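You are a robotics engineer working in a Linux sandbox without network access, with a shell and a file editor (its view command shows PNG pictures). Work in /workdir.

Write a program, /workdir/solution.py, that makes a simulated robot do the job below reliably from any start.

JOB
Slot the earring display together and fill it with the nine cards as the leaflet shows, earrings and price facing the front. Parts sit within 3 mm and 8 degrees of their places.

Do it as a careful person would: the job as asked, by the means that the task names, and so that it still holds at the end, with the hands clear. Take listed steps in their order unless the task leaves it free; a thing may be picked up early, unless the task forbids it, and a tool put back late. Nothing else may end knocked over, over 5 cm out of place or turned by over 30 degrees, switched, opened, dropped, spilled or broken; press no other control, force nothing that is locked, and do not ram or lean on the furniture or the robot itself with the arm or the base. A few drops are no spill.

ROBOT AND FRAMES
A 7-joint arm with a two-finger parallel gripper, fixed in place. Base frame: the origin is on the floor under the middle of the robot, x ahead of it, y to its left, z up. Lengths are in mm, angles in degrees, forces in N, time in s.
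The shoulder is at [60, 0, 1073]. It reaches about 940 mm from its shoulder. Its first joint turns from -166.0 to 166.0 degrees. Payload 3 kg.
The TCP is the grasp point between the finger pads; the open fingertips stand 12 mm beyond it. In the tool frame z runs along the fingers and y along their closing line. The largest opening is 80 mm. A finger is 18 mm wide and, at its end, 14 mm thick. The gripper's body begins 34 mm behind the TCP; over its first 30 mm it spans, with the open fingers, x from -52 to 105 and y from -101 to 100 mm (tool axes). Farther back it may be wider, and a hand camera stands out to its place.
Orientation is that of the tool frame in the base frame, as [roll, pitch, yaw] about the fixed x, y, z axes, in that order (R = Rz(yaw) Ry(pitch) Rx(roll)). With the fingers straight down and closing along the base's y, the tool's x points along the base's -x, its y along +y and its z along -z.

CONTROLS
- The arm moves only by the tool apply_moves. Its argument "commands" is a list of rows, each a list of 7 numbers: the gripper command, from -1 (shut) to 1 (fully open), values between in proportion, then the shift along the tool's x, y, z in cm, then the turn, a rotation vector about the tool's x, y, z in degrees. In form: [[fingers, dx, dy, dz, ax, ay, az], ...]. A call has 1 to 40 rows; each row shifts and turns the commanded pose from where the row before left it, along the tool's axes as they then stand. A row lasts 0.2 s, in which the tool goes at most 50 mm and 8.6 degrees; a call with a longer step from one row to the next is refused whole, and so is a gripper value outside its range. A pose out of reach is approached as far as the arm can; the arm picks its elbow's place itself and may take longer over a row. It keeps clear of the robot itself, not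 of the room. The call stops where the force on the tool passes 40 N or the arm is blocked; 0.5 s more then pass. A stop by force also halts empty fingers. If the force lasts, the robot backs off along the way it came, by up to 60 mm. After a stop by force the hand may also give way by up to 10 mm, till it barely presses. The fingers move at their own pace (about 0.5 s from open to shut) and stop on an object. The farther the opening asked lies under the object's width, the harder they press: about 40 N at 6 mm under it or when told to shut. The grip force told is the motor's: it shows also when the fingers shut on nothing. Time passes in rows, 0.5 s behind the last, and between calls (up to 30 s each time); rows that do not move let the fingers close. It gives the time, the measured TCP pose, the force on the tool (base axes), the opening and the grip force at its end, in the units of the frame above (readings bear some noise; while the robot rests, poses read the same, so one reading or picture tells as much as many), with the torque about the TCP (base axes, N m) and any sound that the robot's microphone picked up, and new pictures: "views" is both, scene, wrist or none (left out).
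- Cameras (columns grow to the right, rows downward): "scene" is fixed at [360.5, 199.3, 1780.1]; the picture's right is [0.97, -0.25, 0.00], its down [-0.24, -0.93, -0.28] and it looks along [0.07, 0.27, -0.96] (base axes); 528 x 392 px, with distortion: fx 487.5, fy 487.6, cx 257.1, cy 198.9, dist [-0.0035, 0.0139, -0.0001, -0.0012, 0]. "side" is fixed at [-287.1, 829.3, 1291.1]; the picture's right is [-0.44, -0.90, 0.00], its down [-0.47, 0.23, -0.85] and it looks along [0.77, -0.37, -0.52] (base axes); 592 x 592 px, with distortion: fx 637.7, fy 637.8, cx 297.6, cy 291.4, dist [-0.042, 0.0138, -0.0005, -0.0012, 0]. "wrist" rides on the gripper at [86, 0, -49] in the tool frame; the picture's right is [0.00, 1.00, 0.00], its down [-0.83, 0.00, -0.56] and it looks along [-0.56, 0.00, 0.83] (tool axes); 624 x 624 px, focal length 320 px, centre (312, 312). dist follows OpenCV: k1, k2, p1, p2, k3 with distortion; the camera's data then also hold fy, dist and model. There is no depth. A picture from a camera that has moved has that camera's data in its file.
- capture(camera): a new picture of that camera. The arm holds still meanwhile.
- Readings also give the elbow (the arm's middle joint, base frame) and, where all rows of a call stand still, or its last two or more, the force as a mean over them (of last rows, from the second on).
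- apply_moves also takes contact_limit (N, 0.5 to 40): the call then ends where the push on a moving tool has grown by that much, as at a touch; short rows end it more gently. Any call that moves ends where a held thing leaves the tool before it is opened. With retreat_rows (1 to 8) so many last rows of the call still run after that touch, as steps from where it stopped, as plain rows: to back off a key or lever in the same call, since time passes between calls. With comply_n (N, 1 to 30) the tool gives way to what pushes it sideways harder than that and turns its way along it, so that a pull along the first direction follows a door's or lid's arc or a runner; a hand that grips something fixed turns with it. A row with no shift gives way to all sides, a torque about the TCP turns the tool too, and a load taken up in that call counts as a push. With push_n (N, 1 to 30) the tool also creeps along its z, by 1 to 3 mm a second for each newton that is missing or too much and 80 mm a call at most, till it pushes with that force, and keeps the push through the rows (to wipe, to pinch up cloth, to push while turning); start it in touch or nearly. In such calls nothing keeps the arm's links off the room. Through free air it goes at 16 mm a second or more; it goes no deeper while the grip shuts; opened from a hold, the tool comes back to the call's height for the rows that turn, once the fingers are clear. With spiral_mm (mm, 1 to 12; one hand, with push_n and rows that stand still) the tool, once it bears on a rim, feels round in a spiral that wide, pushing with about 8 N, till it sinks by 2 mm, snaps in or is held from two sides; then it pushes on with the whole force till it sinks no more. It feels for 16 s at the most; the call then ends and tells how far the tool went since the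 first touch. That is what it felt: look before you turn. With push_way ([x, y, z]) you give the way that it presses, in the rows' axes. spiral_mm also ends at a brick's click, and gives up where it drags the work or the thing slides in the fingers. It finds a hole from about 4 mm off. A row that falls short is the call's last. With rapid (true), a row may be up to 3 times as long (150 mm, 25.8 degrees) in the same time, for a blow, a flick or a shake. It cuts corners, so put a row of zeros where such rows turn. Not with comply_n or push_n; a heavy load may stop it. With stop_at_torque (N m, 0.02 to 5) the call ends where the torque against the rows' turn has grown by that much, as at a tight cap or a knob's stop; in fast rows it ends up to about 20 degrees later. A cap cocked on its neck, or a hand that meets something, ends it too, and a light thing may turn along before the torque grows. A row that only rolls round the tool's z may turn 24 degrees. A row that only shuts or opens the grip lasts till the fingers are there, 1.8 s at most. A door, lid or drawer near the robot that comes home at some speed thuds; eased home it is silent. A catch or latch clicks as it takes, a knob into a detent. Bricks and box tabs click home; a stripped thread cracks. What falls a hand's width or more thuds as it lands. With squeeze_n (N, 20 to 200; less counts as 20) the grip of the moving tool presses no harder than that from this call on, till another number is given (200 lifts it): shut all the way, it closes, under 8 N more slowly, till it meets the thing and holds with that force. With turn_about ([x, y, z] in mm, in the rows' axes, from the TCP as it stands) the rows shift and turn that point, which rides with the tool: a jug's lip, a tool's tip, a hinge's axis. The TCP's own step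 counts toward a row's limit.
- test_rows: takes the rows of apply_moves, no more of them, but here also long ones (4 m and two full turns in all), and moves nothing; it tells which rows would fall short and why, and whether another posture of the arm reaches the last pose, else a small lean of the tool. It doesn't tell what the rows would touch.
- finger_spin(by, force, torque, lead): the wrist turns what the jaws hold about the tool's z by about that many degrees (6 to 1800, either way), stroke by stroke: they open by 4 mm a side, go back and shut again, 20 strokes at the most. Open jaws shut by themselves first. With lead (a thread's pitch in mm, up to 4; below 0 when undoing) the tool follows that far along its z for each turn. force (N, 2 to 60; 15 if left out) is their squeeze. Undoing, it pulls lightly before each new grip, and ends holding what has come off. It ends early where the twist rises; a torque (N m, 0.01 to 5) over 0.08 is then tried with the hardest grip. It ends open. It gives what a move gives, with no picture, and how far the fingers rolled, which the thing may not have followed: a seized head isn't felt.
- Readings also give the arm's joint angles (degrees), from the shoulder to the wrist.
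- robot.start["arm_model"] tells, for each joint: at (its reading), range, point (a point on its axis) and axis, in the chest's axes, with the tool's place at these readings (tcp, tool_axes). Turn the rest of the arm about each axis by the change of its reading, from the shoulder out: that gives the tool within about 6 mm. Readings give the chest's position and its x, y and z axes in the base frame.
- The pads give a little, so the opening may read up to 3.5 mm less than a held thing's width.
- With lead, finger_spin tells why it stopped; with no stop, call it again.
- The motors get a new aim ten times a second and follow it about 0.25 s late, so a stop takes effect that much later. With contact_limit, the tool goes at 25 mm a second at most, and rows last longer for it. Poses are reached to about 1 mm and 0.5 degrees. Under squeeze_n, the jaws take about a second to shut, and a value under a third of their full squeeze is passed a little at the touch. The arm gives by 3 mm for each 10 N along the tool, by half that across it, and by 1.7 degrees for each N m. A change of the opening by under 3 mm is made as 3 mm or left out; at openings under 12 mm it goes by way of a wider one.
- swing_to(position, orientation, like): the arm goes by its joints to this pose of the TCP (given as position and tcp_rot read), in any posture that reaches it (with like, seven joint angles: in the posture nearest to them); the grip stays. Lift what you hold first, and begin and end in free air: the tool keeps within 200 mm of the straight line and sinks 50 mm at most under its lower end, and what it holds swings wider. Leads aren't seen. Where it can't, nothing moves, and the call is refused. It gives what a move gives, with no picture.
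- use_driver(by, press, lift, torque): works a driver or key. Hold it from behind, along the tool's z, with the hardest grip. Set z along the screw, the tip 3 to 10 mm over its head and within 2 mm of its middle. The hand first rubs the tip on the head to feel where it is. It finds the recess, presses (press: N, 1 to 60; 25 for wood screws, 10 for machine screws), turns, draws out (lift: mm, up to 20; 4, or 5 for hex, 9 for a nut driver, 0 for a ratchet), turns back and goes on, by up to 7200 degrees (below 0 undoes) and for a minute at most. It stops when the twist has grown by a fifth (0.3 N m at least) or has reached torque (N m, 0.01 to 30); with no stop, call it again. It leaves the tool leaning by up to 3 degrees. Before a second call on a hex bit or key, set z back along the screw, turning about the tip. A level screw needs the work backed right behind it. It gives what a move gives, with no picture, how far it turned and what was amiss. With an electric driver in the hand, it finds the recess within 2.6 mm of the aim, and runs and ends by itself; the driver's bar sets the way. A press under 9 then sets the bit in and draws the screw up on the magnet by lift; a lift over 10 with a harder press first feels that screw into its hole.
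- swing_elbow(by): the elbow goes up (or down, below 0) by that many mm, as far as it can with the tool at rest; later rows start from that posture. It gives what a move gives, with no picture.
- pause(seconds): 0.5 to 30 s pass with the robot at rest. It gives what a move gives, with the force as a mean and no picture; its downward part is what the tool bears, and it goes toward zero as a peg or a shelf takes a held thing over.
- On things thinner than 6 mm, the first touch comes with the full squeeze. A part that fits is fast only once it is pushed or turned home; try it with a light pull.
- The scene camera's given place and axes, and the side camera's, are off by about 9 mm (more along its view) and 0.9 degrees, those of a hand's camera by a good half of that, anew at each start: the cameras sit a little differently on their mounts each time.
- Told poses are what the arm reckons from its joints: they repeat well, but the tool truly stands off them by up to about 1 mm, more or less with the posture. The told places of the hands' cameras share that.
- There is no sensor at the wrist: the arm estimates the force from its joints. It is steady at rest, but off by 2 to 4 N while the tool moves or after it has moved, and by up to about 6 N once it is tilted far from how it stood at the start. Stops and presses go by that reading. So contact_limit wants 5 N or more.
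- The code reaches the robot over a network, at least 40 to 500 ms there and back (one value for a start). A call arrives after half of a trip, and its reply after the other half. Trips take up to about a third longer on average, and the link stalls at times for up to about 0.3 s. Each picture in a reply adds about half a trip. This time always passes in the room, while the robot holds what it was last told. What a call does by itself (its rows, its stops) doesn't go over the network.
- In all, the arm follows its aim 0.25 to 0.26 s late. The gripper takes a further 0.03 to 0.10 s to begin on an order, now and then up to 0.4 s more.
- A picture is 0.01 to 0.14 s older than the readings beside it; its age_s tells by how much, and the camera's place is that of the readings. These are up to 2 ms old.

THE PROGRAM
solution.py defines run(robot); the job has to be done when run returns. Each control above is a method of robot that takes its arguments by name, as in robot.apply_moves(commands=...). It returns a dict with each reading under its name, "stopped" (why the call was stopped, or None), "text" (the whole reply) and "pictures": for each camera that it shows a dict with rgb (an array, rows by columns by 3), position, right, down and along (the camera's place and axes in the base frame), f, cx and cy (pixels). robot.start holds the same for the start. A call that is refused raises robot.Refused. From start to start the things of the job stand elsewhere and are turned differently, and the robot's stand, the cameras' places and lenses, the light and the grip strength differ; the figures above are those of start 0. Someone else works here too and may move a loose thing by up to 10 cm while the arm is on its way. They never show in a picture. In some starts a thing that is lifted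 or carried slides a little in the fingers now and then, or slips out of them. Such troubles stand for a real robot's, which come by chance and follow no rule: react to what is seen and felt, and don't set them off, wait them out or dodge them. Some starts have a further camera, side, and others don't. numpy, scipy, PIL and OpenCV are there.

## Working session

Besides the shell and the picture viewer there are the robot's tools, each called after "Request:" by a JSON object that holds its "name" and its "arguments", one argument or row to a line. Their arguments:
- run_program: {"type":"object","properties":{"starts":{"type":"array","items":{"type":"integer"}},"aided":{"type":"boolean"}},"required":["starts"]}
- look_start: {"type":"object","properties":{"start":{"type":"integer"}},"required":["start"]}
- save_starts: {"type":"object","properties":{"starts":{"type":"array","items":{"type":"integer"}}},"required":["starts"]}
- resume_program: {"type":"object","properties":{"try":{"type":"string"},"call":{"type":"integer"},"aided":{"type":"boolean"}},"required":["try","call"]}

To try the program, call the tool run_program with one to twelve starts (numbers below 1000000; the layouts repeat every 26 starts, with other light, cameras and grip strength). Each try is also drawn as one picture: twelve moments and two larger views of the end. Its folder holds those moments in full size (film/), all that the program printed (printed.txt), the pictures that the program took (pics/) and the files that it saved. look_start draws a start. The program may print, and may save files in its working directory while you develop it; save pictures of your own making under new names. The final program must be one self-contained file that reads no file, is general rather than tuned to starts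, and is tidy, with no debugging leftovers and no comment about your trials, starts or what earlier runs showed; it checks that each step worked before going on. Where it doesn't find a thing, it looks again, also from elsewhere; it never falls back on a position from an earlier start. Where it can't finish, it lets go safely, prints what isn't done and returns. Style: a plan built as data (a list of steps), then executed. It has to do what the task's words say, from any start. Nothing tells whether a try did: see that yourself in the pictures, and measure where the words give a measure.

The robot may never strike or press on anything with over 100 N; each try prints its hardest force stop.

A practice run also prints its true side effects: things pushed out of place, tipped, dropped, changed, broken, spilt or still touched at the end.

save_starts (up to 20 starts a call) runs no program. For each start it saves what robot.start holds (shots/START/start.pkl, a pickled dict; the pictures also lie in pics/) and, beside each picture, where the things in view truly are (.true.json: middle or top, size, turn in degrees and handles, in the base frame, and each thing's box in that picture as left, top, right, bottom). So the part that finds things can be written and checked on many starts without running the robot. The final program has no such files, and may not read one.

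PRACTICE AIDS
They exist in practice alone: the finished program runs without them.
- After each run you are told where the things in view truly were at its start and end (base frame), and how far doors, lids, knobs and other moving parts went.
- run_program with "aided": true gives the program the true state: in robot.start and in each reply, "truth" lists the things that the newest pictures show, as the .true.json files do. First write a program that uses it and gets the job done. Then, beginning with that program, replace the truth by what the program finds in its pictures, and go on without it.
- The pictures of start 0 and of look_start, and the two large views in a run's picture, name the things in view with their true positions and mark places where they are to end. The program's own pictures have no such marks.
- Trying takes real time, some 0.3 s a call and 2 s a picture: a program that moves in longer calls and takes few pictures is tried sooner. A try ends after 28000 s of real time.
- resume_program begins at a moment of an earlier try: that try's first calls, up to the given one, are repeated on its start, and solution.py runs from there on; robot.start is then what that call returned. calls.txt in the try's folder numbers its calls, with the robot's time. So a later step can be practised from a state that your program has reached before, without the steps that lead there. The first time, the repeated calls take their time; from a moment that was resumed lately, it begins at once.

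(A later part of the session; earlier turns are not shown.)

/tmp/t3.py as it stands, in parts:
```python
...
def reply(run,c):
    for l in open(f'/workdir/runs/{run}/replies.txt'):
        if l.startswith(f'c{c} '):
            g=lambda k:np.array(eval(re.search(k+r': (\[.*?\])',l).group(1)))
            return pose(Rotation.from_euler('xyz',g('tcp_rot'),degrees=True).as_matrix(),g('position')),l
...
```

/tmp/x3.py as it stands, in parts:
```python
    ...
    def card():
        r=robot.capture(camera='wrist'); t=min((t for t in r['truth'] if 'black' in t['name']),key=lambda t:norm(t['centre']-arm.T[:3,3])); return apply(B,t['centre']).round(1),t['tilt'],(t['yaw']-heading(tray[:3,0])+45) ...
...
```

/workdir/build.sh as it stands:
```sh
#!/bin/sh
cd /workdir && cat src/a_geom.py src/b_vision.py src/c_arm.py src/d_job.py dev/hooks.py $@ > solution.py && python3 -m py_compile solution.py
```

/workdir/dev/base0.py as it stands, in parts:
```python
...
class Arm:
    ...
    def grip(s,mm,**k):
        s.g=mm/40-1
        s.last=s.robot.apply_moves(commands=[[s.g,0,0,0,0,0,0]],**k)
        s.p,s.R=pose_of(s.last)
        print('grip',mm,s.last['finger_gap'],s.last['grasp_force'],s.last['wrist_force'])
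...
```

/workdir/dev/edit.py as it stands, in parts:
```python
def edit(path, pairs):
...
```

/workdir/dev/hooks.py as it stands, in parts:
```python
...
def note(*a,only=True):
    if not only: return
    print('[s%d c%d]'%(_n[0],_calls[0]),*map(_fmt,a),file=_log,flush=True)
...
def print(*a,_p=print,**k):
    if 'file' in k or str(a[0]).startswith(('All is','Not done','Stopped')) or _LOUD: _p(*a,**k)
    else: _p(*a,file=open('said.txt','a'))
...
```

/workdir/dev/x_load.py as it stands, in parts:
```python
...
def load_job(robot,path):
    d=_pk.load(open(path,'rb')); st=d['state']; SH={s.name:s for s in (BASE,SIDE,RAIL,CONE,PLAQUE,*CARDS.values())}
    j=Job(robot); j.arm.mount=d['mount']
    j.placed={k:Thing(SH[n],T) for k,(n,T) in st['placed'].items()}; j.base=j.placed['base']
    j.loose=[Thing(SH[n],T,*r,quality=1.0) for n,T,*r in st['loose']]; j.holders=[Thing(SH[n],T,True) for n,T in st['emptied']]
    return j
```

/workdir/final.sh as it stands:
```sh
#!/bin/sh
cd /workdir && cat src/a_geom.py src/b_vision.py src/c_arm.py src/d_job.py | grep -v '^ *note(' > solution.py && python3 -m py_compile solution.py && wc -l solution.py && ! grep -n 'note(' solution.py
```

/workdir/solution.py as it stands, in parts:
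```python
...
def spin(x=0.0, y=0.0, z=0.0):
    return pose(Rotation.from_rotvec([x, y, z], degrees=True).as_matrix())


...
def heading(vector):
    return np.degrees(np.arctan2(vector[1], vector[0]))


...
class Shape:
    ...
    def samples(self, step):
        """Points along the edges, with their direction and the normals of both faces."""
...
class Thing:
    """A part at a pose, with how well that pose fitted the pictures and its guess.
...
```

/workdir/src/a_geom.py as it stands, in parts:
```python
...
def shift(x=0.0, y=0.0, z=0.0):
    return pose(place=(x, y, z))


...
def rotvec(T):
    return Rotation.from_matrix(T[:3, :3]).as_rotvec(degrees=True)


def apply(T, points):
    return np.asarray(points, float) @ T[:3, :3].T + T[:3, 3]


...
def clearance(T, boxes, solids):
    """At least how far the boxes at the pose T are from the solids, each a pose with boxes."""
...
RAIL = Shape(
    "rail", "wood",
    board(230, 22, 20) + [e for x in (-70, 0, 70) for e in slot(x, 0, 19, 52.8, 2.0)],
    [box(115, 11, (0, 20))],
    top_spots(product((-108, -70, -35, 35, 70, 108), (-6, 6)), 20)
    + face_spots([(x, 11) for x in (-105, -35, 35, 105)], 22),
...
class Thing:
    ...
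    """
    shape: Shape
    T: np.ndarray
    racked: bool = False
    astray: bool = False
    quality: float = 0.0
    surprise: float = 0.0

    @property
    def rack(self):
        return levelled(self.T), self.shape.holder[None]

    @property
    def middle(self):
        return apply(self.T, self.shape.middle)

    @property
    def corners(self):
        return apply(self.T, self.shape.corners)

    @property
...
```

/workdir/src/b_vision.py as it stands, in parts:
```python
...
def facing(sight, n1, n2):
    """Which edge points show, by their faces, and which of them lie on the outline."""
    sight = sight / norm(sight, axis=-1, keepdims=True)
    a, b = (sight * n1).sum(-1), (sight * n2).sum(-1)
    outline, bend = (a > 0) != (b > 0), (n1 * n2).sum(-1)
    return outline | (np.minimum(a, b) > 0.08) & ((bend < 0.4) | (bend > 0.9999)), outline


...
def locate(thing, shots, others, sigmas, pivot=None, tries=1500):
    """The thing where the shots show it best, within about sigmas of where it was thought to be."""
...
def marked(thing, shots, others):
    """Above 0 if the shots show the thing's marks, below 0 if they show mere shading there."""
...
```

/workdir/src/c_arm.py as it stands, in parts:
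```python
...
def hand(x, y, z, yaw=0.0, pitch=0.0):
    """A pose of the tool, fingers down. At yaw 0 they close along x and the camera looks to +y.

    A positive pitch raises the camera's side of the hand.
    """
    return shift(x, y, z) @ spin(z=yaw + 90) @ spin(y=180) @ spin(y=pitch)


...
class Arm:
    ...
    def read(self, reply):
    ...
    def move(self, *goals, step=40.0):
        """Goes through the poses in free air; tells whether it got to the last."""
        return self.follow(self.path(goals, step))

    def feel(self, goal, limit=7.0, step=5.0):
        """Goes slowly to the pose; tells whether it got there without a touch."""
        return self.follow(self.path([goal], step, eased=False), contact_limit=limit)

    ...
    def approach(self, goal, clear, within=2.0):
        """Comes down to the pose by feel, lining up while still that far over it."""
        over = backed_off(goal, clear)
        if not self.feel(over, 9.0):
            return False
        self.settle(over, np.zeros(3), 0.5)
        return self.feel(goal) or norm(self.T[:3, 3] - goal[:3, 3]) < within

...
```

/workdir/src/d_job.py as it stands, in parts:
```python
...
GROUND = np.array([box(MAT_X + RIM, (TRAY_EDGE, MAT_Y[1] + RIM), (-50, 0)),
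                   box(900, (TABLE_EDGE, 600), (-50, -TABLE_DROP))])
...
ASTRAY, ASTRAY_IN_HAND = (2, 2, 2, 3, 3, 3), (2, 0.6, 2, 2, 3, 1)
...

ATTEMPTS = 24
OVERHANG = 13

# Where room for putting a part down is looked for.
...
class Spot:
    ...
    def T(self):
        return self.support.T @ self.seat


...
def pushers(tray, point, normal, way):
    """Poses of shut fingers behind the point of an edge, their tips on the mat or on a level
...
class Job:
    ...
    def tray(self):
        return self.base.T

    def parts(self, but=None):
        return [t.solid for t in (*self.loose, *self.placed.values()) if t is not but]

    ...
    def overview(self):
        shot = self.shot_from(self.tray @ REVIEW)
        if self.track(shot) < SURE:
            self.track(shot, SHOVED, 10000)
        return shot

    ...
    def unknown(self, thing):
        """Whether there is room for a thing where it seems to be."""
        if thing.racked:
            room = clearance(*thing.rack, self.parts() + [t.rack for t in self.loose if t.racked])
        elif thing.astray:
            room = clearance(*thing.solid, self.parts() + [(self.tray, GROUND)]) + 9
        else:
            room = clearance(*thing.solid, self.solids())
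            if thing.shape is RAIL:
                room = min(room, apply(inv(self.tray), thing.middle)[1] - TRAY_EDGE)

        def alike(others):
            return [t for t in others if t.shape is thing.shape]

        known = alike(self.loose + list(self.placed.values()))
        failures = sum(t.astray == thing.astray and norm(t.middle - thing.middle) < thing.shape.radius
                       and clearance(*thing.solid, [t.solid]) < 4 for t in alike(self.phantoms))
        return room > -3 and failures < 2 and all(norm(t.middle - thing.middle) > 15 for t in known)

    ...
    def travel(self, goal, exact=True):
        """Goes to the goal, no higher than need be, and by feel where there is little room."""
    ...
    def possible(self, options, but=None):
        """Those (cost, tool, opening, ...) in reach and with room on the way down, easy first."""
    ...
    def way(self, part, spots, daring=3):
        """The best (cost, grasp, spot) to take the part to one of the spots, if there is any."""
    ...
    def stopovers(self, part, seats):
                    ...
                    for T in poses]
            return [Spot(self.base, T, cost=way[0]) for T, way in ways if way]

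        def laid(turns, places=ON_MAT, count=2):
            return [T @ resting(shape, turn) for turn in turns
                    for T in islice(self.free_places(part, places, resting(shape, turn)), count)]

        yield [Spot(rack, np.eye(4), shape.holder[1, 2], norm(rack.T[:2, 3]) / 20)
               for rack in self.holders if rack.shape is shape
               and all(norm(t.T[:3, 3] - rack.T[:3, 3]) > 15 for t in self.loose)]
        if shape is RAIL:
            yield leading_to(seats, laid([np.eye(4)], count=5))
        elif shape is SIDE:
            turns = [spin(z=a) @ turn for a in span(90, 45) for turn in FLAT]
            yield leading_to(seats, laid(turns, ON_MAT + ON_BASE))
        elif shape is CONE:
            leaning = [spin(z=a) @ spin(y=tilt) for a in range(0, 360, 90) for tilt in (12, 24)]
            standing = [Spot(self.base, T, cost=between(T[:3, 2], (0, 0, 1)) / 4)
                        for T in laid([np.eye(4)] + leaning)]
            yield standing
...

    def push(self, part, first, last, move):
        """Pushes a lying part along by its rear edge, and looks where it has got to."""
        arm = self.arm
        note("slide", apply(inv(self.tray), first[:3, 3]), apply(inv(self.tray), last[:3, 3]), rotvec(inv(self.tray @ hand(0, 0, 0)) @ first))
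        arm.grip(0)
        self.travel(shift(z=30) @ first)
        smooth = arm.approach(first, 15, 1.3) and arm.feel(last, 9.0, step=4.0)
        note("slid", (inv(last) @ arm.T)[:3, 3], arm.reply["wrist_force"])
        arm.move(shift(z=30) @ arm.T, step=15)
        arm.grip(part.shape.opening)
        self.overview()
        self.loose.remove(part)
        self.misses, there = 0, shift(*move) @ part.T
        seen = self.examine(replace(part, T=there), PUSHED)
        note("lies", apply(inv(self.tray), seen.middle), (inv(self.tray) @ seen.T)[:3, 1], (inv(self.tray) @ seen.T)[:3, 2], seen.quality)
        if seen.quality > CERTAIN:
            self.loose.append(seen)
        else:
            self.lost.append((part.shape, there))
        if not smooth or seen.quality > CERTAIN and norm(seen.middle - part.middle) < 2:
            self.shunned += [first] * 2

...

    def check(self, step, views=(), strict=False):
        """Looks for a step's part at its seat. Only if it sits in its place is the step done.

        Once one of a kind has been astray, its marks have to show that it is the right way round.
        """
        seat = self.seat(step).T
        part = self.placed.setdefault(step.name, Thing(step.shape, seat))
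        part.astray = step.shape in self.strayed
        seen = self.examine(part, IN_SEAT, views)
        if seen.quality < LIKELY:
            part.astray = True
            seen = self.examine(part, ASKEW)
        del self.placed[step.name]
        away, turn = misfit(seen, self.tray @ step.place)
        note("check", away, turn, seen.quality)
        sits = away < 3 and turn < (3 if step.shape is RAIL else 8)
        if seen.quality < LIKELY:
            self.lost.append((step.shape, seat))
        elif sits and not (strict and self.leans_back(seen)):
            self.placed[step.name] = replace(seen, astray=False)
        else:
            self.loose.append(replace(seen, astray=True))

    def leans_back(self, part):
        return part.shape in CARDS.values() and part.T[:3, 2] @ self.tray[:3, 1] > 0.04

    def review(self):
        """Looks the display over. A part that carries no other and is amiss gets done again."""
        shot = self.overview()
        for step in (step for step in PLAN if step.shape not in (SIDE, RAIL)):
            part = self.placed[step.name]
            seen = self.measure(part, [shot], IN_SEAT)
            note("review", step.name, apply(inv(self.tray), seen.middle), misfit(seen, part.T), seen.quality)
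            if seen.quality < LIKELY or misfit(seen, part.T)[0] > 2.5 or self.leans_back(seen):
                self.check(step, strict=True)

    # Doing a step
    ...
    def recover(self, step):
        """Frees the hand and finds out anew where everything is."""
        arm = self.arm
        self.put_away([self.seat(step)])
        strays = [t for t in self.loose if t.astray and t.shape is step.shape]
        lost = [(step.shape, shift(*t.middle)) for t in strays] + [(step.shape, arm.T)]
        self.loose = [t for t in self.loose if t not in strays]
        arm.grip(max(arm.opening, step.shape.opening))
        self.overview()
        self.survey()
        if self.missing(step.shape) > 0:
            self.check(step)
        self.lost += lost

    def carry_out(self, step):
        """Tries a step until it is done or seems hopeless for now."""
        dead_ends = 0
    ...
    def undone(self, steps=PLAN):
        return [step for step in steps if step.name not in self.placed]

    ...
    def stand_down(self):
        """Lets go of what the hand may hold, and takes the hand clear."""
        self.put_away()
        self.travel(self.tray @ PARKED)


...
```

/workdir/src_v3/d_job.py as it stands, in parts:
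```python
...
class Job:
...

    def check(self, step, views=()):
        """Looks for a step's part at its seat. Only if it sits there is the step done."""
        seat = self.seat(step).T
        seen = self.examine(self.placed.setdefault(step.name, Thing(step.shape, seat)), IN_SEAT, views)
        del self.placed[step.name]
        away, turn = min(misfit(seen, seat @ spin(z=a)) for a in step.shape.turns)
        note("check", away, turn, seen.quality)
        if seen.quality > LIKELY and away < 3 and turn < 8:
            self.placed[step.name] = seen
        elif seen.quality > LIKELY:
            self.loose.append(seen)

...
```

```bash
cd /workdir && cat > /tmp/ed.py <<'E'
exec(open('dev/edit.py').read())
edit('src/d_job.py',[
('''            room = clearance(*thing.rack, self.parts() + [t.rack for t in self.loose if t.racked])
        elif thing.astray:
            room = clearance(*thing.solid, self.parts() + [(self.tray, GROUND)]) + 9
''','''            room = clearance(*thing.rack, self.parts() + [t.rack for t in self.loose if t.racked])
            room = min(room, clearance(*thing.solid, [t.solid for t in self.placed.values()]) - 10)
        elif thing.astray:
            leeway = 3 if thing.quality else 9
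            room = clearance(*thing.solid, self.parts() + [(self.tray, GROUND)]) + leeway
'''),
('''               for rack in self.holders if rack.shape is shape
               and all(norm(t.T[:3, 3] - rack.T[:3, 3]) > 15 for t in self.loose)]
''','''               for rack in self.holders if rack.shape is shape
               and all(norm(t.T[:3, 3] - rack.T[:3, 3]) > 15 for t in self.loose)
               and (not part.racked or self.way(rack, seats))]
'''),
(('    def push(self, part, first, last, move):','        self.overview()\n        self.loose.remove(part)'),
'''    def stroke(self, first, last):
        """Draws the shut fingers from one pose to another; tells whether nothing held them up."""
        arm, opening = self.arm, self.arm.opening
        note("slide", apply(inv(self.tray), first[:3, 3]), apply(inv(self.tray), last[:3, 3]), rotvec(inv(self.tray @ hand(0, 0, 0)) @ first))
        arm.grip(0)
        self.travel(shift(z=30) @ first)
        smooth = arm.approach(first, 15, 1.3) and arm.feel(last, 9.0, step=4.0)
        note("slid", (inv(last) @ arm.T)[:3, 3], arm.reply["wrist_force"])
        arm.move(shift(z=30) @ arm.T, step=15)
        arm.grip(opening)
        return smooth

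    def tip_forward(self, card):
        """Nudges a card that leans back in its slot past upright, from where it falls forward."""
        foot, top = apply(inv(self.tray) @ card.T, [(0, 0, 0), 2 * card.shape.middle])
        back = np.array([0, 1, 0])
        starts = islice(self.possible(pushers(self.tray, top, back, -back)), 6)
        for _, first, _, slack in sorted(starts, key=lambda o: o[0])[:1]:
            self.stroke(first, shift(*self.tray[:3, 1] * (foot[1] - top[1] - slack - 2)) @ first)

    def push(self, part, first, last, move):
        """Pushes a lying part along by its rear edge, and looks where it has got to."""
        smooth = self.stroke(first, last)
'''),
('def check(self, step, views=(), strict=False):','def check(self, step, views=()):'),
('''        sits = away < 3 and turn < (3 if step.shape is RAIL else 8)
''',''),
('elif sits and not (strict and self.leans_back(seen)):','elif away < 3 and turn < (3 if step.shape is RAIL else 8):'),
('''                self.check(step, strict=True)
''','''                self.check(step)
            if step.name in self.placed and self.leans_back(self.placed[step.name]):
                self.tip_forward(self.placed[step.name])
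                self.check(step)
'''),
])
E
python3 /tmp/ed.py; cat dev/x_load.py dev/x_go.py; cat /tmp/cfg.py; grep -n capture runs/068_start68/calls.txt | sed -n '233,237p'
```

```text
# ======== take up a saved state (practice only)
def load_job(robot,path):
    d=_pk.load(open(path,'rb')); st=d['state']; SH={s.name:s for s in (BASE,SIDE,RAIL,CONE,PLAQUE,*CARDS.values())}
    j=Job(robot); j.arm.mount=d['mount']
    j.placed={k:Thing(SH[n],T) for k,(n,T) in st['placed'].items()}; j.base=j.placed['base']
    j.loose=[Thing(SH[n],T,*r,quality=1.0) for n,T,*r in st['loose']]; j.holders=[Thing(SH[n],T,True) for n,T in st['emptied']]
    return j

def run(robot):
    job=load_job(robot,_PKL)
    for name in _DONE:
        st=next(s for s in PLAN if s.name==name); job.placed[name]=Thing(st.shape,job.seat(st).T)
    try:
        try:
            for _ in range(3):
                if job.undone():
                    job.work(); job.review()
        finally:
            job.stand_down()
    except (Mishap, robot.Refused) as why:
        print(f"Stopped: {why}")
    print("Not done:",[s.name for s in job.undone()])
_COL=lambda job:{0:0,1:1,2:2}[int(np.argmin([norm(job.tray[:2,3]-c) for c in ((554,455),(447,490),(447,348))]))]
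_TRIALS=[(240,41,80,0,(4.7,6)),(200,41,65,0,(4.7,6)),(340,41,80,0,(3.5,)),(200,91,65,0,(4.7,6)),(280,41,50,0,(4.7,6)),(275,91,80,0,(4.7,6)),(340,91,80,0,(4.7,6)),(240,50,80,0,(4.7,6)),(240,41,80,52,(6,8)),(280,99,80,0,(4.7,6))]
830:830 1631.8 s capture
832:832 1635.9 s capture
834:834 1641.0 s capture
836:836 1645.1 s capture
838:838 1648.3 s capture
```

```bash
cd /workdir && cat > /tmp/cfg.py <<'E'

def run(robot):
    job=load_job(robot,'/workdir/runs/068_start68/s235.pkl')
    job.review(); job.stand_down()
    print("Not done:",[s.name for s in job.undone()])
E
./build.sh dev/x_load.py /tmp/cfg.py
```

```text
(no output)
```

Request:
{"name": "resume_program", "arguments": {
  "try": "068_start68",
  "call": 834
}}

```text
start 68: the program ran to its end; ended at 1702 s after 37 calls; force stops 0; side effects: none; picture: runs/069_start68/film.png
truly, at the start (base frame, mm): stepped side middle [253.0, 685.0, 805.0], turned -135.0 degrees; stepped side middle [285.0, 716.0, 805.0], turned -135.0 degrees; slotted rail middle [134.0, 583.0, 769.0], turned 138.0 degrees; pink display card middle [547.0, 308.0, 795.0], turned -45.0 degrees; teal display card middle [601.0, 254.0, 795.0], turned -45.0 degrees; black display card middle [654.0, 201.0, 795.0], turned -45.0 degrees; slotted rail middle [188.0, 615.0, 769.0], turned -46.0 degrees; teal display card middle [636.0, 290.0, 795.0], turned -45.0 degrees; black display card middle [689.0, 236.0, 795.0], turned -45.0 degrees; pink display card middle [582.0, 343.0, 795.0], turned -45.0 degrees; slotted rail middle [220.0, 647.0, 769.0], turned -45.0 degrees; black display card middle [725.0, 271.0, 795.0], turned -45.0 degrees; pink display card middle [618.0, 378.0, 795.0], turned -45.0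 degrees; teal display card middle [671.0, 325.0, 795.0], turned -45.0 degrees; price plaque middle [568.0, 221.0, 776.0], turned -45.0 degrees; ring cone middle [606.0, 104.0, 784.0], turned 29.0 degrees
truly, at the end (base frame, mm): stepped side middle [360.0, 530.0, 809.0], turned -45.0 degrees; stepped side middle [487.0, 402.0, 809.0], turned -45.0 degrees; slotted rail middle [395.0, 437.0, 794.0], turned 135.0 degrees; pink display card middle [342.0, 483.0, 830.0], turned -45.0 degrees; teal display card middle [392.0, 433.0, 830.0], turned -45.0 degrees; black display card middle [441.0, 384.0, 830.0], turned -45.0 degrees; slotted rail middle [423.0, 465.0, 824.0], turned -45.0 degrees; teal display card middle [498.0, 440.0, 890.0], turned -45.0 degrees; black display card middle [420.0, 462.0, 860.0], turned -45.0 degrees; pink display card middle [469.0, 412.0, 860.0], turned -45.0 degrees; slotted rail middle [451.0, 494.0, 854.0], turned -45.0 degrees; black display card middle [398.0, 540.0, 890.0], turned -45.0 degrees; pink display card middle [448.0, 490.0, 890.0], turned -45.0 degrees; teal display card middle [370.0, 512.0, 860.0], turned -45.0 degrees; price plaque middle [365.0, 408.0, 780.0], turned -45.0 degrees; ring cone middle [439.0, 337.0, 798.0], turned 59.0 degrees
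Not done: []
```

```bash
cd /workdir && cut -c1-140 runs/069_start68/log.txt | grep -v "review.*\(middle\|top\)"; for s in 62 71 76; do cat runs/068_start$s/said.txt; done 2>/dev/null
```

```text
[s1 c3] track (-0.1 -0.6 0.2) (0.1 0.0 0.0) 0.98
[s1 c3] review left cone (-102.5 -66.1 37.4) (0.8 0.8) 1.00
[s1 c3] review right cone (102.5 -65.6 38.4) (0.6 0.8) 0.95
[s1 c3] review plaque (0.0 -67.5 20.1) (0.6 0.2) 1.00
[s1 c3] review pink card of the front row (-69.4 -23.2 71.4) (1.1 8.2) 1.00
[s3 c7] look (-69.4 -25.8 34.9) (-9.1 0.1 -0.0) 1.00
[s3 c7] check 0.73 4.31 1.00
[s3 c7] slide (-69.3 -8.1 112.2) (-69.3 -18.5 112.2) (0.0 -0.0 0.0)
[s3 c12] slid (-0.4 -0.3 -0.4) (-0.1 2.5 0.6)
[s5 c18] look (-69.3 -25.9 35.0) (8.8 -0.1 -0.1) 1.00
[s5 c18] check 0.79 4.46 1.00
[s5 c18] review teal card of the front row (0.9 -28.4 69.7) (0.8 0.2) 0.99
[s5 c18] review black card of the front row (70.8 -23.5 70.9) (0.6 7.9) 0.97
[s7 c22] look (70.8 -26.0 34.5) (-8.5 0.2 0.1) 1.00
[s7 c22] check 0.98 4.01 1.00
[s7 c22] slide (70.9 -8.7 111.9) (70.9 -18.7 111.9) (0.0 -0.0 0.0)
[s7 c27] slid (-0.7 0.0 -0.0) (0.3 1.8 1.2)
[s9 c33] look (70.9 -25.9 34.9) (8.8 0.1 0.0) 0.95
[s9 c33] check 1.01 4.75 0.95
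[s11 c37] look (-70.1 54.9 95.2) (0.4 0.0 0.0) 0.96
[s11 c37] check 1.24 5.19 0.96
middle rail: the fingers met something
```

```bash
cd /workdir && ./build.sh dev/x_drop.py dev/x_full.py && tail -3 solution.py && cat rc.sh
```

```text
for _c in CARDS:
    _DROP[f"{_c} card of the {_rng.choice(list(ROWS))} row"]=_rng.uniform(0.05,0.7)
#!/usr/bin/env python3
"""rc.sh RUN [step]: compact story of the steps with a mishap."""
import sys,re,glob
for path in sorted(glob.glob(f'/workdir/runs/{sys.argv[1]}')):
    steps=[[]]; print('##',path[14:])
    for l in open(f'{path}/log.txt'):
        tag,_,t=l.strip().partition('] ')
        if t.startswith('=='): steps.append([])
        steps[-1].append((tag[1:].split()[0],t.strip(),tag[1:].split()[1]))
    for st in steps[1:]:
        if not any(t.startswith('MISHAP') for _,t,_ in st) or len(sys.argv)>2 and sys.argv[2] not in st[0][1]: continue
        out=[]; on=False; nin=0
        for s,t,c in st:
            v=[float(x) for x in re.findall(r'-?\d+\.\d+',t)]; r=lambda a:'('+' '.join('%.0f'%x for x in a)+')'; r1=lambda a:'('+' '.join('%.1f'%x for x in a).replace('0.','.').replace('-.0','0').replace('.0','')+')'
            if t.startswith('=='): out.append(t[3:].replace(' card of the','').replace(' row','')+':')
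            if t.startswith('MISHAP'):
                on=True; out.append('!'+re.sub(r'the |\w+ card ?|out of the fingers|fingers ','',t[7:])[:24])
            if t.startswith('reply') and 'left the tool' not in t: out.append(f'[{c} {t[7:].split("tool")[-1][:26]}]')
            if not on: continue
            if t.startswith('search') and not out[-1].endswith('?'): out.append('?')
            if t.startswith('lies') and v[9]>.6: out.append(f'\n [{s}]{r(v[:3])}n{r([10*x for x in v[3:6]])}t{r([10*x for x in v[6:9]])}'.replace('-0','0')+(f'q{v[9]}' if v[9]<.85 else ''))
            if t.startswith('grasp'): out.append(f'G{r(v[11:14:2])}l{v[6]:.0f}o{v[7]:.0f}s{v[8]:.0f}r{v[9]:.0f}' if v[10] else 'RACKED')
            if t.startswith('swung'): out.append('SWUNG')
            if t.startswith('grip'): out.append(f'[{c}]gap{v[0]}')
            if t.startswith('slide'): out.append(f'[{c}]push{r(v[:3])}>{r(v[3:5])}')
            if t.startswith('slid ') and max(map(abs,v[:3]))>2: out.append(f'short{r(v[:3])}')
            if t.startswith('stopover'): out.append(f'stop{r(v[:3])}')
            if t.startswith('in ('): out.append('in%.0f'%v[-1])
            if t.startswith('home'): out.append('h%.0f'%v[-1])
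            if t.startswith('check') and v[2]>0.4: out.append('OK' if v[0]<3 and v[1]<8 and v[2]>.7 else 'CHECK%.1f/%.0f/%.2f'%tuple(v))
            if t.startswith('GAVE'): out.append('GAVE UP')
        print(' '.join(out))
```

Request:
{"name": "run_program", "arguments": {
  "starts": [69,70,72]
}}

```text
start 69: the program ran to its end; ended at 3922 s after 1411 calls; force stops 0; side effects: none; picture: runs/070_start69/film.png
truly, at the start (base frame, mm): stepped side middle [288.0, 649.0, 805.0], turned -135.0 degrees; stepped side middle [320.0, 681.0, 805.0], turned -135.0 degrees; slotted rail middle [192.0, 548.0, 769.0], turned -44.0 degrees; pink display card middle [582.0, 272.0, 795.0], turned -45.0 degrees; teal display card middle [636.0, 219.0, 795.0], turned -45.0 degrees; black display card middle [689.0, 165.0, 795.0], turned -45.0 degrees; slotted rail middle [223.0, 580.0, 769.0], turned -46.0 degrees; teal display card middle [671.0, 254.0, 795.0], turned -45.0 degrees; black display card middle [725.0, 201.0, 795.0], turned -45.0 degrees; pink display card middle [618.0, 308.0, 795.0], turned -45.0 degrees; slotted rail middle [255.0, 612.0, 769.0], turned -45.0 degrees; black display card middle [760.0, 236.0, 795.0], turned -45.0 degrees; pink display card middle [653.0, 343.0, 795.0], turned -45.0 degrees; teal display card middle [707.0, 290.0, 795.0], turned -45.0 degrees; price plaque middle [603.0, 186.0, 776.0], turned -45.0 degrees; ring cone middle [398.0, 305.0, 784.0], turned -19.0 degrees
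truly, at the end (base frame, mm): stepped side middle [397.0, 495.0, 809.0], turned -45.0 degrees; stepped side middle [524.0, 368.0, 809.0], turned -45.0 degrees; slotted rail middle [431.0, 402.0, 794.0], turned -45.0 degrees; pink display card middle [379.0, 448.0, 830.0], turned -45.0 degrees; teal display card middle [428.0, 399.0, 830.0], turned -45.0 degrees; black display card middle [623.0, 174.0, 770.0], turned -45.0 degrees; slotted rail middle [459.0, 430.0, 824.0], turned -45.0 degrees; teal display card middle [534.0, 405.0, 890.0], turned -45.0 degrees; black display card middle [478.0, 349.0, 830.0], turned -45.0 degrees; pink display card middle [506.0, 377.0, 860.0], turned -45.0 degrees; slotted rail middle [488.0, 458.0, 854.0], turned -45.0 degrees; black display card middle [456.0, 427.0, 860.0], turned -45.0 degrees; pink display card middle [484.0, 455.0, 890.0], turned -45.0 degrees; teal display card middle [407.0, 476.0, 860.0], turned -45.0 degrees; price plaque middle [401.0, 373.0, 780.0], turned -45.0 degrees; ring cone middle [475.0, 302.0, 798.0], turned 13.0 degrees
Stopped: the black card of the top row could not be fitted
Not done: black card of the top row

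start 70: the program ran to its end; ended at 19006 s after 7352 calls; force stops 0; side effects: sleeve red was pushed out of place; sleeve teal was pushed out of place; parcel pink was pushed out of place; picture: runs/070_start70/film.png
truly, at the start (base frame, mm): stepped side middle [288.0, 720.0, 805.0], turned -135.0 degrees; stepped side middle [320.0, 752.0, 805.0], turned -135.0 degrees; slotted rail middle [192.0, 619.0, 769.0], turned -44.0 degrees; pink display card middle [582.0, 343.0, 795.0], turned -45.0 degrees; teal display card middle [636.0, 290.0, 795.0], turned -45.0 degrees; black display card middle [689.0, 236.0, 795.0], turned -45.0 degrees; slotted rail middle [223.0, 651.0, 769.0], turned -46.0 degrees; teal display card middle [671.0, 325.0, 795.0], turned -45.0 degrees; black display card middle [725.0, 271.0, 795.0], turned -45.0 degrees; pink display card middle [618.0, 378.0, 795.0], turned -45.0 degrees; slotted rail middle [255.0, 682.0, 769.0], turned -45.0 degrees; black display card middle [760.0, 307.0, 795.0], turned -45.0 degrees; pink display card middle [653.0, 414.0, 795.0], turned -45.0 degrees; teal display card middle [707.0, 360.0, 795.0], turned -45.0 degrees; price plaque middle [603.0, 257.0, 776.0], turned -45.0 degrees; ring cone middle [775.0, 179.0, 759.0], turned -76.0 degrees
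truly, at the end (base frame, mm): stepped side middle [398.0, 566.0, 809.0], turned -44.0 degrees; stepped side middle [527.0, 440.0, 809.0], turned -44.0 degrees; slotted rail middle [434.0, 473.0, 794.0], turned -45.0 degrees; pink display card middle [380.0, 520.0, 830.0], turned -45.0 degrees; teal display card middle [430.0, 471.0, 830.0], turned -45.0 degrees; black display card middle [481.0, 420.0, 830.0], turned -45.0 degrees; slotted rail middle [461.0, 502.0, 824.0], turned -45.0 degrees; teal display card middle [409.0, 548.0, 860.0], turned -45.0 degrees; black display card middle [459.0, 498.0, 860.0], turned -45.0 degrees; pink display card middle [508.0, 449.0, 860.0], turned -45.0 degrees; slotted rail middle [489.0, 531.0, 854.0], turned -44.0 degrees; black display card middle [907.0, 192.0, 761.0], turned 110.0 degrees; pink display card middle [485.0, 528.0, 890.0], turned -44.0 degrees; teal display card middle [730.0, 320.0, 769.0], turned -42.0 degrees; price plaque middle [404.0, 444.0, 780.0], turned -44.0 degrees; ring cone middle [478.0, 374.0, 798.0], turned 133.0 degrees
Stopped: the teal card of the top row could not be fitted
Not done: teal card of the top row, black card of the top row

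start 72: the program ran to its end; ended at 2560 s after 1084 calls; force stops 1, the hardest at 43 N; side effects: none; picture: runs/070_start72/film.png
truly, at the start (base frame, mm): stepped side middle [324.0, 685.0, 805.0], turned -135.0 degrees; stepped side middle [356.0, 716.0, 805.0], turned -135.0 degrees; slotted rail middle [227.0, 583.0, 769.0], turned -44.0 degrees; pink display card middle [618.0, 308.0, 795.0], turned -45.0 degrees; teal display card middle [671.0, 254.0, 795.0], turned -45.0 degrees; black display card middle [725.0, 201.0, 795.0], turned -45.0 degrees; slotted rail middle [259.0, 615.0, 769.0], turned -46.0 degrees; teal display card middle [707.0, 290.0, 795.0], turned -45.0 degrees; black display card middle [760.0, 236.0, 795.0], turned -45.0 degrees; pink display card middle [653.0, 343.0, 795.0], turned -45.0 degrees; slotted rail middle [261.0, 684.0, 769.0], turned -39.0 degrees; black display card middle [795.0, 271.0, 795.0], turned -45.0 degrees; pink display card middle [688.0, 378.0, 795.0], turned -45.0 degrees; teal display card middle [742.0, 325.0, 795.0], turned -45.0 degrees; price plaque middle [638.0, 221.0, 776.0], turned -45.0 degrees; ring cone middle [549.0, 254.0, 784.0], turned -111.0 degrees
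truly, at the end (base frame, mm): stepped side middle [429.0, 527.0, 809.0], turned -45.0 degrees; stepped side middle [556.0, 400.0, 809.0], turned -45.0 degrees; slotted rail middle [463.0, 434.0, 794.0], turned -45.0 degrees; pink display card middle [411.0, 480.0, 830.0], turned -45.0 degrees; teal display card middle [556.0, 237.0, 762.0], turned 1.0 degrees; black display card middle [509.0, 381.0, 830.0], turned -45.0 degrees; slotted rail middle [492.0, 462.0, 824.0], turned -45.0 degrees; teal display card middle [461.0, 430.0, 830.0], turned -45.0 degrees; black display card middle [489.0, 458.0, 860.0], turned -45.0 degrees; pink display card middle [538.0, 409.0, 860.0], turned -45.0 degrees; slotted rail middle [520.0, 491.0, 854.0], turned -45.0 degrees; black display card middle [467.0, 538.0, 890.0], turned -45.0 degrees; pink display card middle [516.0, 488.0, 890.0], turned -45.0 degrees; teal display card middle [440.0, 508.0, 860.0], turned -45.0 degrees; price plaque middle [434.0, 405.0, 780.0], turned -45.0 degrees; ring cone middle [506.0, 334.0, 798.0], turned -81.0 degrees
Stopped: the teal card of the top row could not be fitted
Not done: teal card of the top row
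```

```bash
cd /workdir && ./final.sh; sort runs/070_start70/said.txt | uniq -c | sort -rn | head -8; grep "==" runs/070_start70/log.txt | tail -7; timeout 10 ./rc.sh '070_start70' | tail -n +2 | cut -c1-170 | awk 'NR<=30 || NR%12==0' | head -60; awk 'length>100' solution.py; python3 -m pyflakes solution.py 2>&1 | head
```

```text
2006 solution.py
     21 teal card of the top row: the fingers missed the teal card
      5 black card of the top row: the arm did not get there (out of reach)
      3 black card of the top row: no black card can be taken
      1 teal card of the top row: the teal card slipped out of the fingers
      1 pink card of the middle row: the pink card slipped out of the fingers
      1 pink card of the front row: the pink card does not sit in its place
      1 black card of the top row: the fingers missed the black card
      1 black card of the top row: the black card slipped out of the fingers
[s117 c454] == teal card of the middle row
[s124 c485] == black card of the middle row
[s131 c515] == pink card of the top row
[s138 c545] == teal card of the top row
[s506 c1511] == black card of the top row
[s1462 c3779] == teal card of the top row
[s1797 c4670] == black card of the top row
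pink front: !does not sit in its plac OK
pink middle: !slipped  RACKED [c432]gap0.8 in5 h-0 OK
teal top: !slipped  ? 
 [s159](275 58 15)n(0 1 10)t(0 -10 1) G(3 81)l39o80s46r0 [c607]gap0.0 !missed  ? 
 [s180](274 68 14)n(0 1 10)t(0 -10 1) G(-3 79)l40o80s46r0 [c660]gap0.0 !missed  ? 
 [s201](273 77 15)n(0 -1 10)t(0 -10 -1) [c700]push(268 125 22)>(269 116) 
 [s205](274 70 12)n(0 0 10)t(0 -10 0) G(10 82)l28o47s62r11 [c730]gap0.0 !missed  ? 
 [s226](274 73 12)n(0 0 10)t(0 -10 0) [c770]push(268 126 19)>(269 118) 
 [s230](274 67 12)n(0 0 10)t(0 -10 0) G(3 82)l28o47s62r11 [c797]gap0.0 !missed  ? 
 [s251](274 71 12)n(0 0 10)t(0 -10 0) G(-35 42)l28o66s62r10 [c852]gap0.0 !missed  ? 
 [s272](279 71 12)n(0 0 10)t(0 -10 0) G(-35 42)l28o66s62r10 [c909]gap0.0 !missed  ? 
 [s293](283 70 12)n(0 0 -10)t(0 10 0) [c949]push(277 124 18)>(277 119) 
 [s297](284 69 12)n(0 0 -10)t(0 10 0) ? 
 [s304](284 70 12)n(0 0 -10)t(0 10 0) [c979]push(277 123 18)>(278 118) 
 [s308](284 68 12)n(0 0 -10)t(0 10 0)q0.84 ? 
 [s316](284 69 12)n(0 0 10)t(0 -10 0) G(3 82)l28o47s62r11 [c1027]gap0.0 !missed  ? 
 [s338](284 72 12)n(0 0 -10)t(0 10 0) [c1067]push(278 125 18)>(278 118) 
 [s342](284 70 12)n(0 0 -10)t(0 10 0) [c1082]push(277 123 12)>(278 118) 
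 [s347](284 69 12)n(0 0 -10)t(0 10 0)q0.82 ? 
 [s355](284 69 12)n(0 0 -10)t(0 10 0)q0.8 ? 
 [s363](284 69 12)n(0 0 -10)t(0 10 0)q0.8 ? 
 [s375](284 69 12)n(0 0 10)t(0 -10 0)q0.82 G(3 82)l28o47s62r11 [c1171]gap0.0 !missed  ? 
 [s397](284 73 12)n(0 0 10)t(0 -10 0) [c1211]push(278 126 12)>(279 119) 
 [s401](284 69 12)n(0 0 10)t(0 -10 0) ? 
 [s408](284 69 12)n(0 0 -10)t(0 10 0) [c1240]push(278 123 12)>(279 118) 
 [s412](284 68 12)n(0 0 -10)t(0 10 0) ? 
 [s419](284 68 12)n(0 0 10)t(0 -10 0) G(3 81)l28o49s62r11 [c1286]gap0.0 !missed  ? 
 [s440](284 73 12)n(0 0 10)t(0 -10 0) [c1326]push(265 126 12)>(268 118) 
 [s445](286 68 12)n(0 0 10)t(0 -10 0) ? 
 [s452](286 68 12)n(0 0 -10)t(0 10 0) [c1358]push(305 122 24)>(303 116) 
black top: !slipped  ? 
 [s813](454 138 2)n(0 2 -10)t(3 -9 -2)q0.66 ? 
 [s949](470 136 3)n(3 1 -10)t(-4 -9 -2)q0.74 ? 
 [s1096](470 136 3)n(3 1 -10)t(-4 -9 -2)q0.73 ? 
 [s1362](358 86 -1)n(0 1 -10)t(10 0 0)q0.73 ? [c3582]push(404 42 12)>(398 50) 
 [s1541](289 72 12)n(0 0 10)t(0 -10 0) [c3980]push(283 121 18)>(284 114) 
 [s1664](299 71 12)n(0 0 10)t(0 -10 0) [c4318]push(310 120 18)>(308 115) 
 [s1793](319 72 12)n(0 0 10)t(0 -10 0) [c4653]push(312 120 18)>(313 115) 
 [s2900](368 73 5)n(-2 0 -10)t(0 10 0)q0.84
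        shown, outline = facing((inv(usual) @ self.camera)[:, None, :3, 3] - samples[0], *samples[2:])
        return marked(flipped, shots, others) + 0.015 * np.trace(expected[:3, :3].T @ flipped.T[:3, :3])
        moves = random.standard_t(2, (len(poses), 16, 6)) * (random.random((len(poses), 16, 6)) < 0.5)
            start = shift(*(point - (bulk + slack) * way)[:2], level + 0.5) @ spin(z=heading(normal))
        failures = sum(t.astray == thing.astray and norm(t.middle - thing.middle) < thing.shape.radius
        guesses = filter(self.unknown, (Thing(shape, T, astray=True) for T in distinct(poses, shape, 4)))
        fits.append(self.measure(Thing(shape, hint.T, astray=True), shots, np.multiply(ASTRAY, 2.5)))
        return max(filter(self.unknown, fits), key=lambda t: t.quality, default=Thing(shape, self.tray))
                            for run, last in takewhile(lambda o: self.room(o[1], 0, part) > 0.3, ends)
        """Raises the part just taken. If it is stuck or slides far in the fingers, it is set back."""
        seen = locate(thing, [shot], [], ASTRAY_IN_HAND if held.astray and not thin else FIRM_IN_HAND, pads)
python3.13: No module named pyflakes
```

```bash
cd /workdir && cp solution.py /tmp/before.py && cat > /tmp/ed.py <<'E'
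exec(open('dev/edit.py').read())
edit('src/b_vision.py',[
('''        shown, outline = facing((inv(usual) @ self.camera)[:, None, :3, 3] - samples[0], *samples[2:])
''','''        shown, outline = facing((inv(usual) @ self.camera)[:, None, :3, 3] - samples[0],
                                *samples[2:])
'''),
('''        return marked(flipped, shots, others) + 0.015 * np.trace(''','''        return marked(flipped, shots, others) \\
            + 0.015 * np.trace('''),
('''(len(poses), 16, 6)) * (random.random(''','''(len(poses), 16, 6)) \\
            * (random.random('''),
])
edit('src/d_job.py',[
('''level + 0.5) @ spin(z=heading(normal))''','''level + 0.5) \\
                @ spin(z=heading(normal))'''),
('''sum(t.astray == thing.astray and norm(t.middle''','''sum(t.astray == thing.astray
                       and norm(t.middle'''),
('''        guesses = filter(self.unknown, (Thing(shape, T, astray=True)''','''        guesses = filter(self.unknown,
                         (Thing(shape, T, astray=True)'''),
('''astray=True), shots, np.multiply(ASTRAY, 2.5)))''','''astray=True), shots,
                                 np.multiply(ASTRAY, 2.5)))'''),
('''        return max(filter(self.unknown, fits), key=lambda t: t.quality, default=''','''        return max(filter(self.unknown, fits), key=lambda t: t.quality,
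                   default='''),
('''                            for run, last in takewhile(lambda o: self.room(o[1], 0, part) > 0.3, ends)''',
'''                            for run, last in takewhile(lambda o: self.room(o[1], 0, part) > 0.3,
                                                       ends)'''),
('''If it is stuck or slides far in the fingers, it is set back."""''','''If it sticks or slides far in the fingers, it is set back."""'''),
('''        seen = locate(thing, [shot], [], ASTRAY_IN_HAND if''','''        seen = locate(thing, [shot], [],
                      ASTRAY_IN_HAND if'''),
('ATTEMPTS = 24\nOVERHANG = 13\n','ATTEMPTS = 14\n\n# How far a board that lies on the racks has to stick out over one for a finger to get under it.\nOVERHANG = 13\n'),
])
E
python3 /tmp/ed.py && sed -i 's/"""Raises the part just taken. If it sticks or slides far in the fingers, it is set back."""/"""Raises the part just taken, or sets it back if it sticks or slides in the fingers."""/' src/d_job.py && ./final.sh; python3 - <<'E'
import ast,difflib,re
a,b=(ast.unparse(ast.parse(open(f).read())).splitlines() for f in ('/tmp/before.py','/workdir/solution.py'))
print('\n'.join(l for l in difflib.unified_diff(a,b,n=0,lineterm='') if l[0] in '+-'))
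s=open('/workdir/solution.py').read(); t=ast.parse(s)
names=[n.name for n in ast.walk(t) if isinstance(n,(ast.FunctionDef,ast.ClassDef))]+[x.asname or x.name for n in ast.walk(t) if isinstance(n,(ast.Import,ast.ImportFrom)) for x in n.names]
print('unused',[n for n in names if len(re.findall(r'\b%s\b'%n,s))<2 and not n.startswith('__')])
print('long',sum(len(l)>100 for l in s.splitlines()),'leftovers',re.findall(r'open\(|pickle|_DROP\b|\.reply\b|note\(',s))
E
```

```text
2018 solution.py
--- 
+++ 
-ATTEMPTS = 24
+ATTEMPTS = 14
-        """Raises the part just taken. If it is stuck or slides far in the fingers, it is set back."""
+        """Raises the part just taken, or sets it back if it sticks or slides in the fingers."""
unused ['lowest']
long 0 leftovers ['_DROP', '_DROP', '_DROP']
```

```bash
cd /workdir && python3 - <<'E'
p='src/a_geom.py'; s=open(p).read()
old='''
    @property
    def lowest(self):
        return self.corners[:, 2].min()
'''
assert old in s; open(p,'w').write(s.replace(old,''))
E
./final.sh; grep -n "_DROP\|\.lowest" solution.py | cut -c1-90; python3 -c "import solution; print(len(solution.PLAN))"
```

```text
2014 solution.py
702:TRAY_EDGE, TABLE_DROP, TABLE_EDGE = MAT_Y[0] - RIM, 9, -155
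963:                   box(900, (TABLE_EDGE, 600), (-50, -TABLE_DROP))])
1304:        z = np.where(off_mat(x, y) < RIM + 6, 0, -TABLE_DROP) + 14 * (abs(x) < 125) *
17
```

Request:
{"name": "run_program", "arguments": {
  "starts": [71]
}}

```text
start 71: the program ran to its end; ended at 893 s after 513 calls; force stops 0; side effects: none; picture: runs/071_start71/film.png
truly, at the start (base frame, mm): stepped side middle [359.0, 578.0, 805.0], turned -135.0 degrees; stepped side middle [391.0, 610.0, 805.0], turned -135.0 degrees; slotted rail middle [262.0, 477.0, 769.0], turned -44.0 degrees; pink display card middle [653.0, 201.0, 795.0], turned -45.0 degrees; teal display card middle [707.0, 148.0, 795.0], turned -45.0 degrees; black display card middle [760.0, 95.0, 795.0], turned -45.0 degrees; slotted rail middle [294.0, 509.0, 769.0], turned -46.0 degrees; teal display card middle [742.0, 183.0, 795.0], turned -45.0 degrees; black display card middle [795.0, 130.0, 795.0], turned -45.0 degrees; pink display card middle [689.0, 237.0, 795.0], turned -45.0 degrees; slotted rail middle [326.0, 541.0, 769.0], turned -45.0 degrees; black display card middle [831.0, 165.0, 795.0], turned -45.0 degrees; pink display card middle [724.0, 272.0, 795.0], turned -45.0 degrees; teal display card middle [777.0, 219.0, 795.0], turned -45.0 degrees; price plaque middle [674.0, 115.0, 776.0], turned -45.0 degrees; ring cone middle [638.0, 66.0, 784.0], turned 62.0 degrees
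truly, at the end (base frame, mm): stepped side middle [467.0, 424.0, 809.0], turned -45.0 degrees; stepped side middle [594.0, 296.0, 809.0], turned -45.0 degrees; slotted rail middle [501.0, 330.0, 794.0], turned -45.0 degrees; pink display card middle [448.0, 377.0, 830.0], turned -45.0 degrees; teal display card middle [498.0, 327.0, 830.0], turned -45.0 degrees; black display card middle [548.0, 277.0, 830.0], turned -45.0 degrees; slotted rail middle [529.0, 358.0, 824.0], turned -45.0 degrees; teal display card middle [477.0, 405.0, 860.0], turned -45.0 degrees; black display card middle [526.0, 356.0, 860.0], turned -45.0 degrees; pink display card middle [576.0, 305.0, 860.0], turned -45.0 degrees; slotted rail middle [557.0, 387.0, 854.0], turned -45.0 degrees; black display card middle [505.0, 434.0, 890.0], turned -45.0 degrees; pink display card middle [554.0, 384.0, 890.0], turned -45.0 degrees; teal display card middle [604.0, 334.0, 890.0], turned -45.0 degrees; price plaque middle [471.0, 301.0, 780.0], turned -45.0 degrees; ring cone middle [545.0, 230.0, 798.0], turned 94.0 degrees
All is in place.
```

```bash
cd /workdir && cmp solution.py runs/071_start71/solution.py && echo same
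```

```text
same
```

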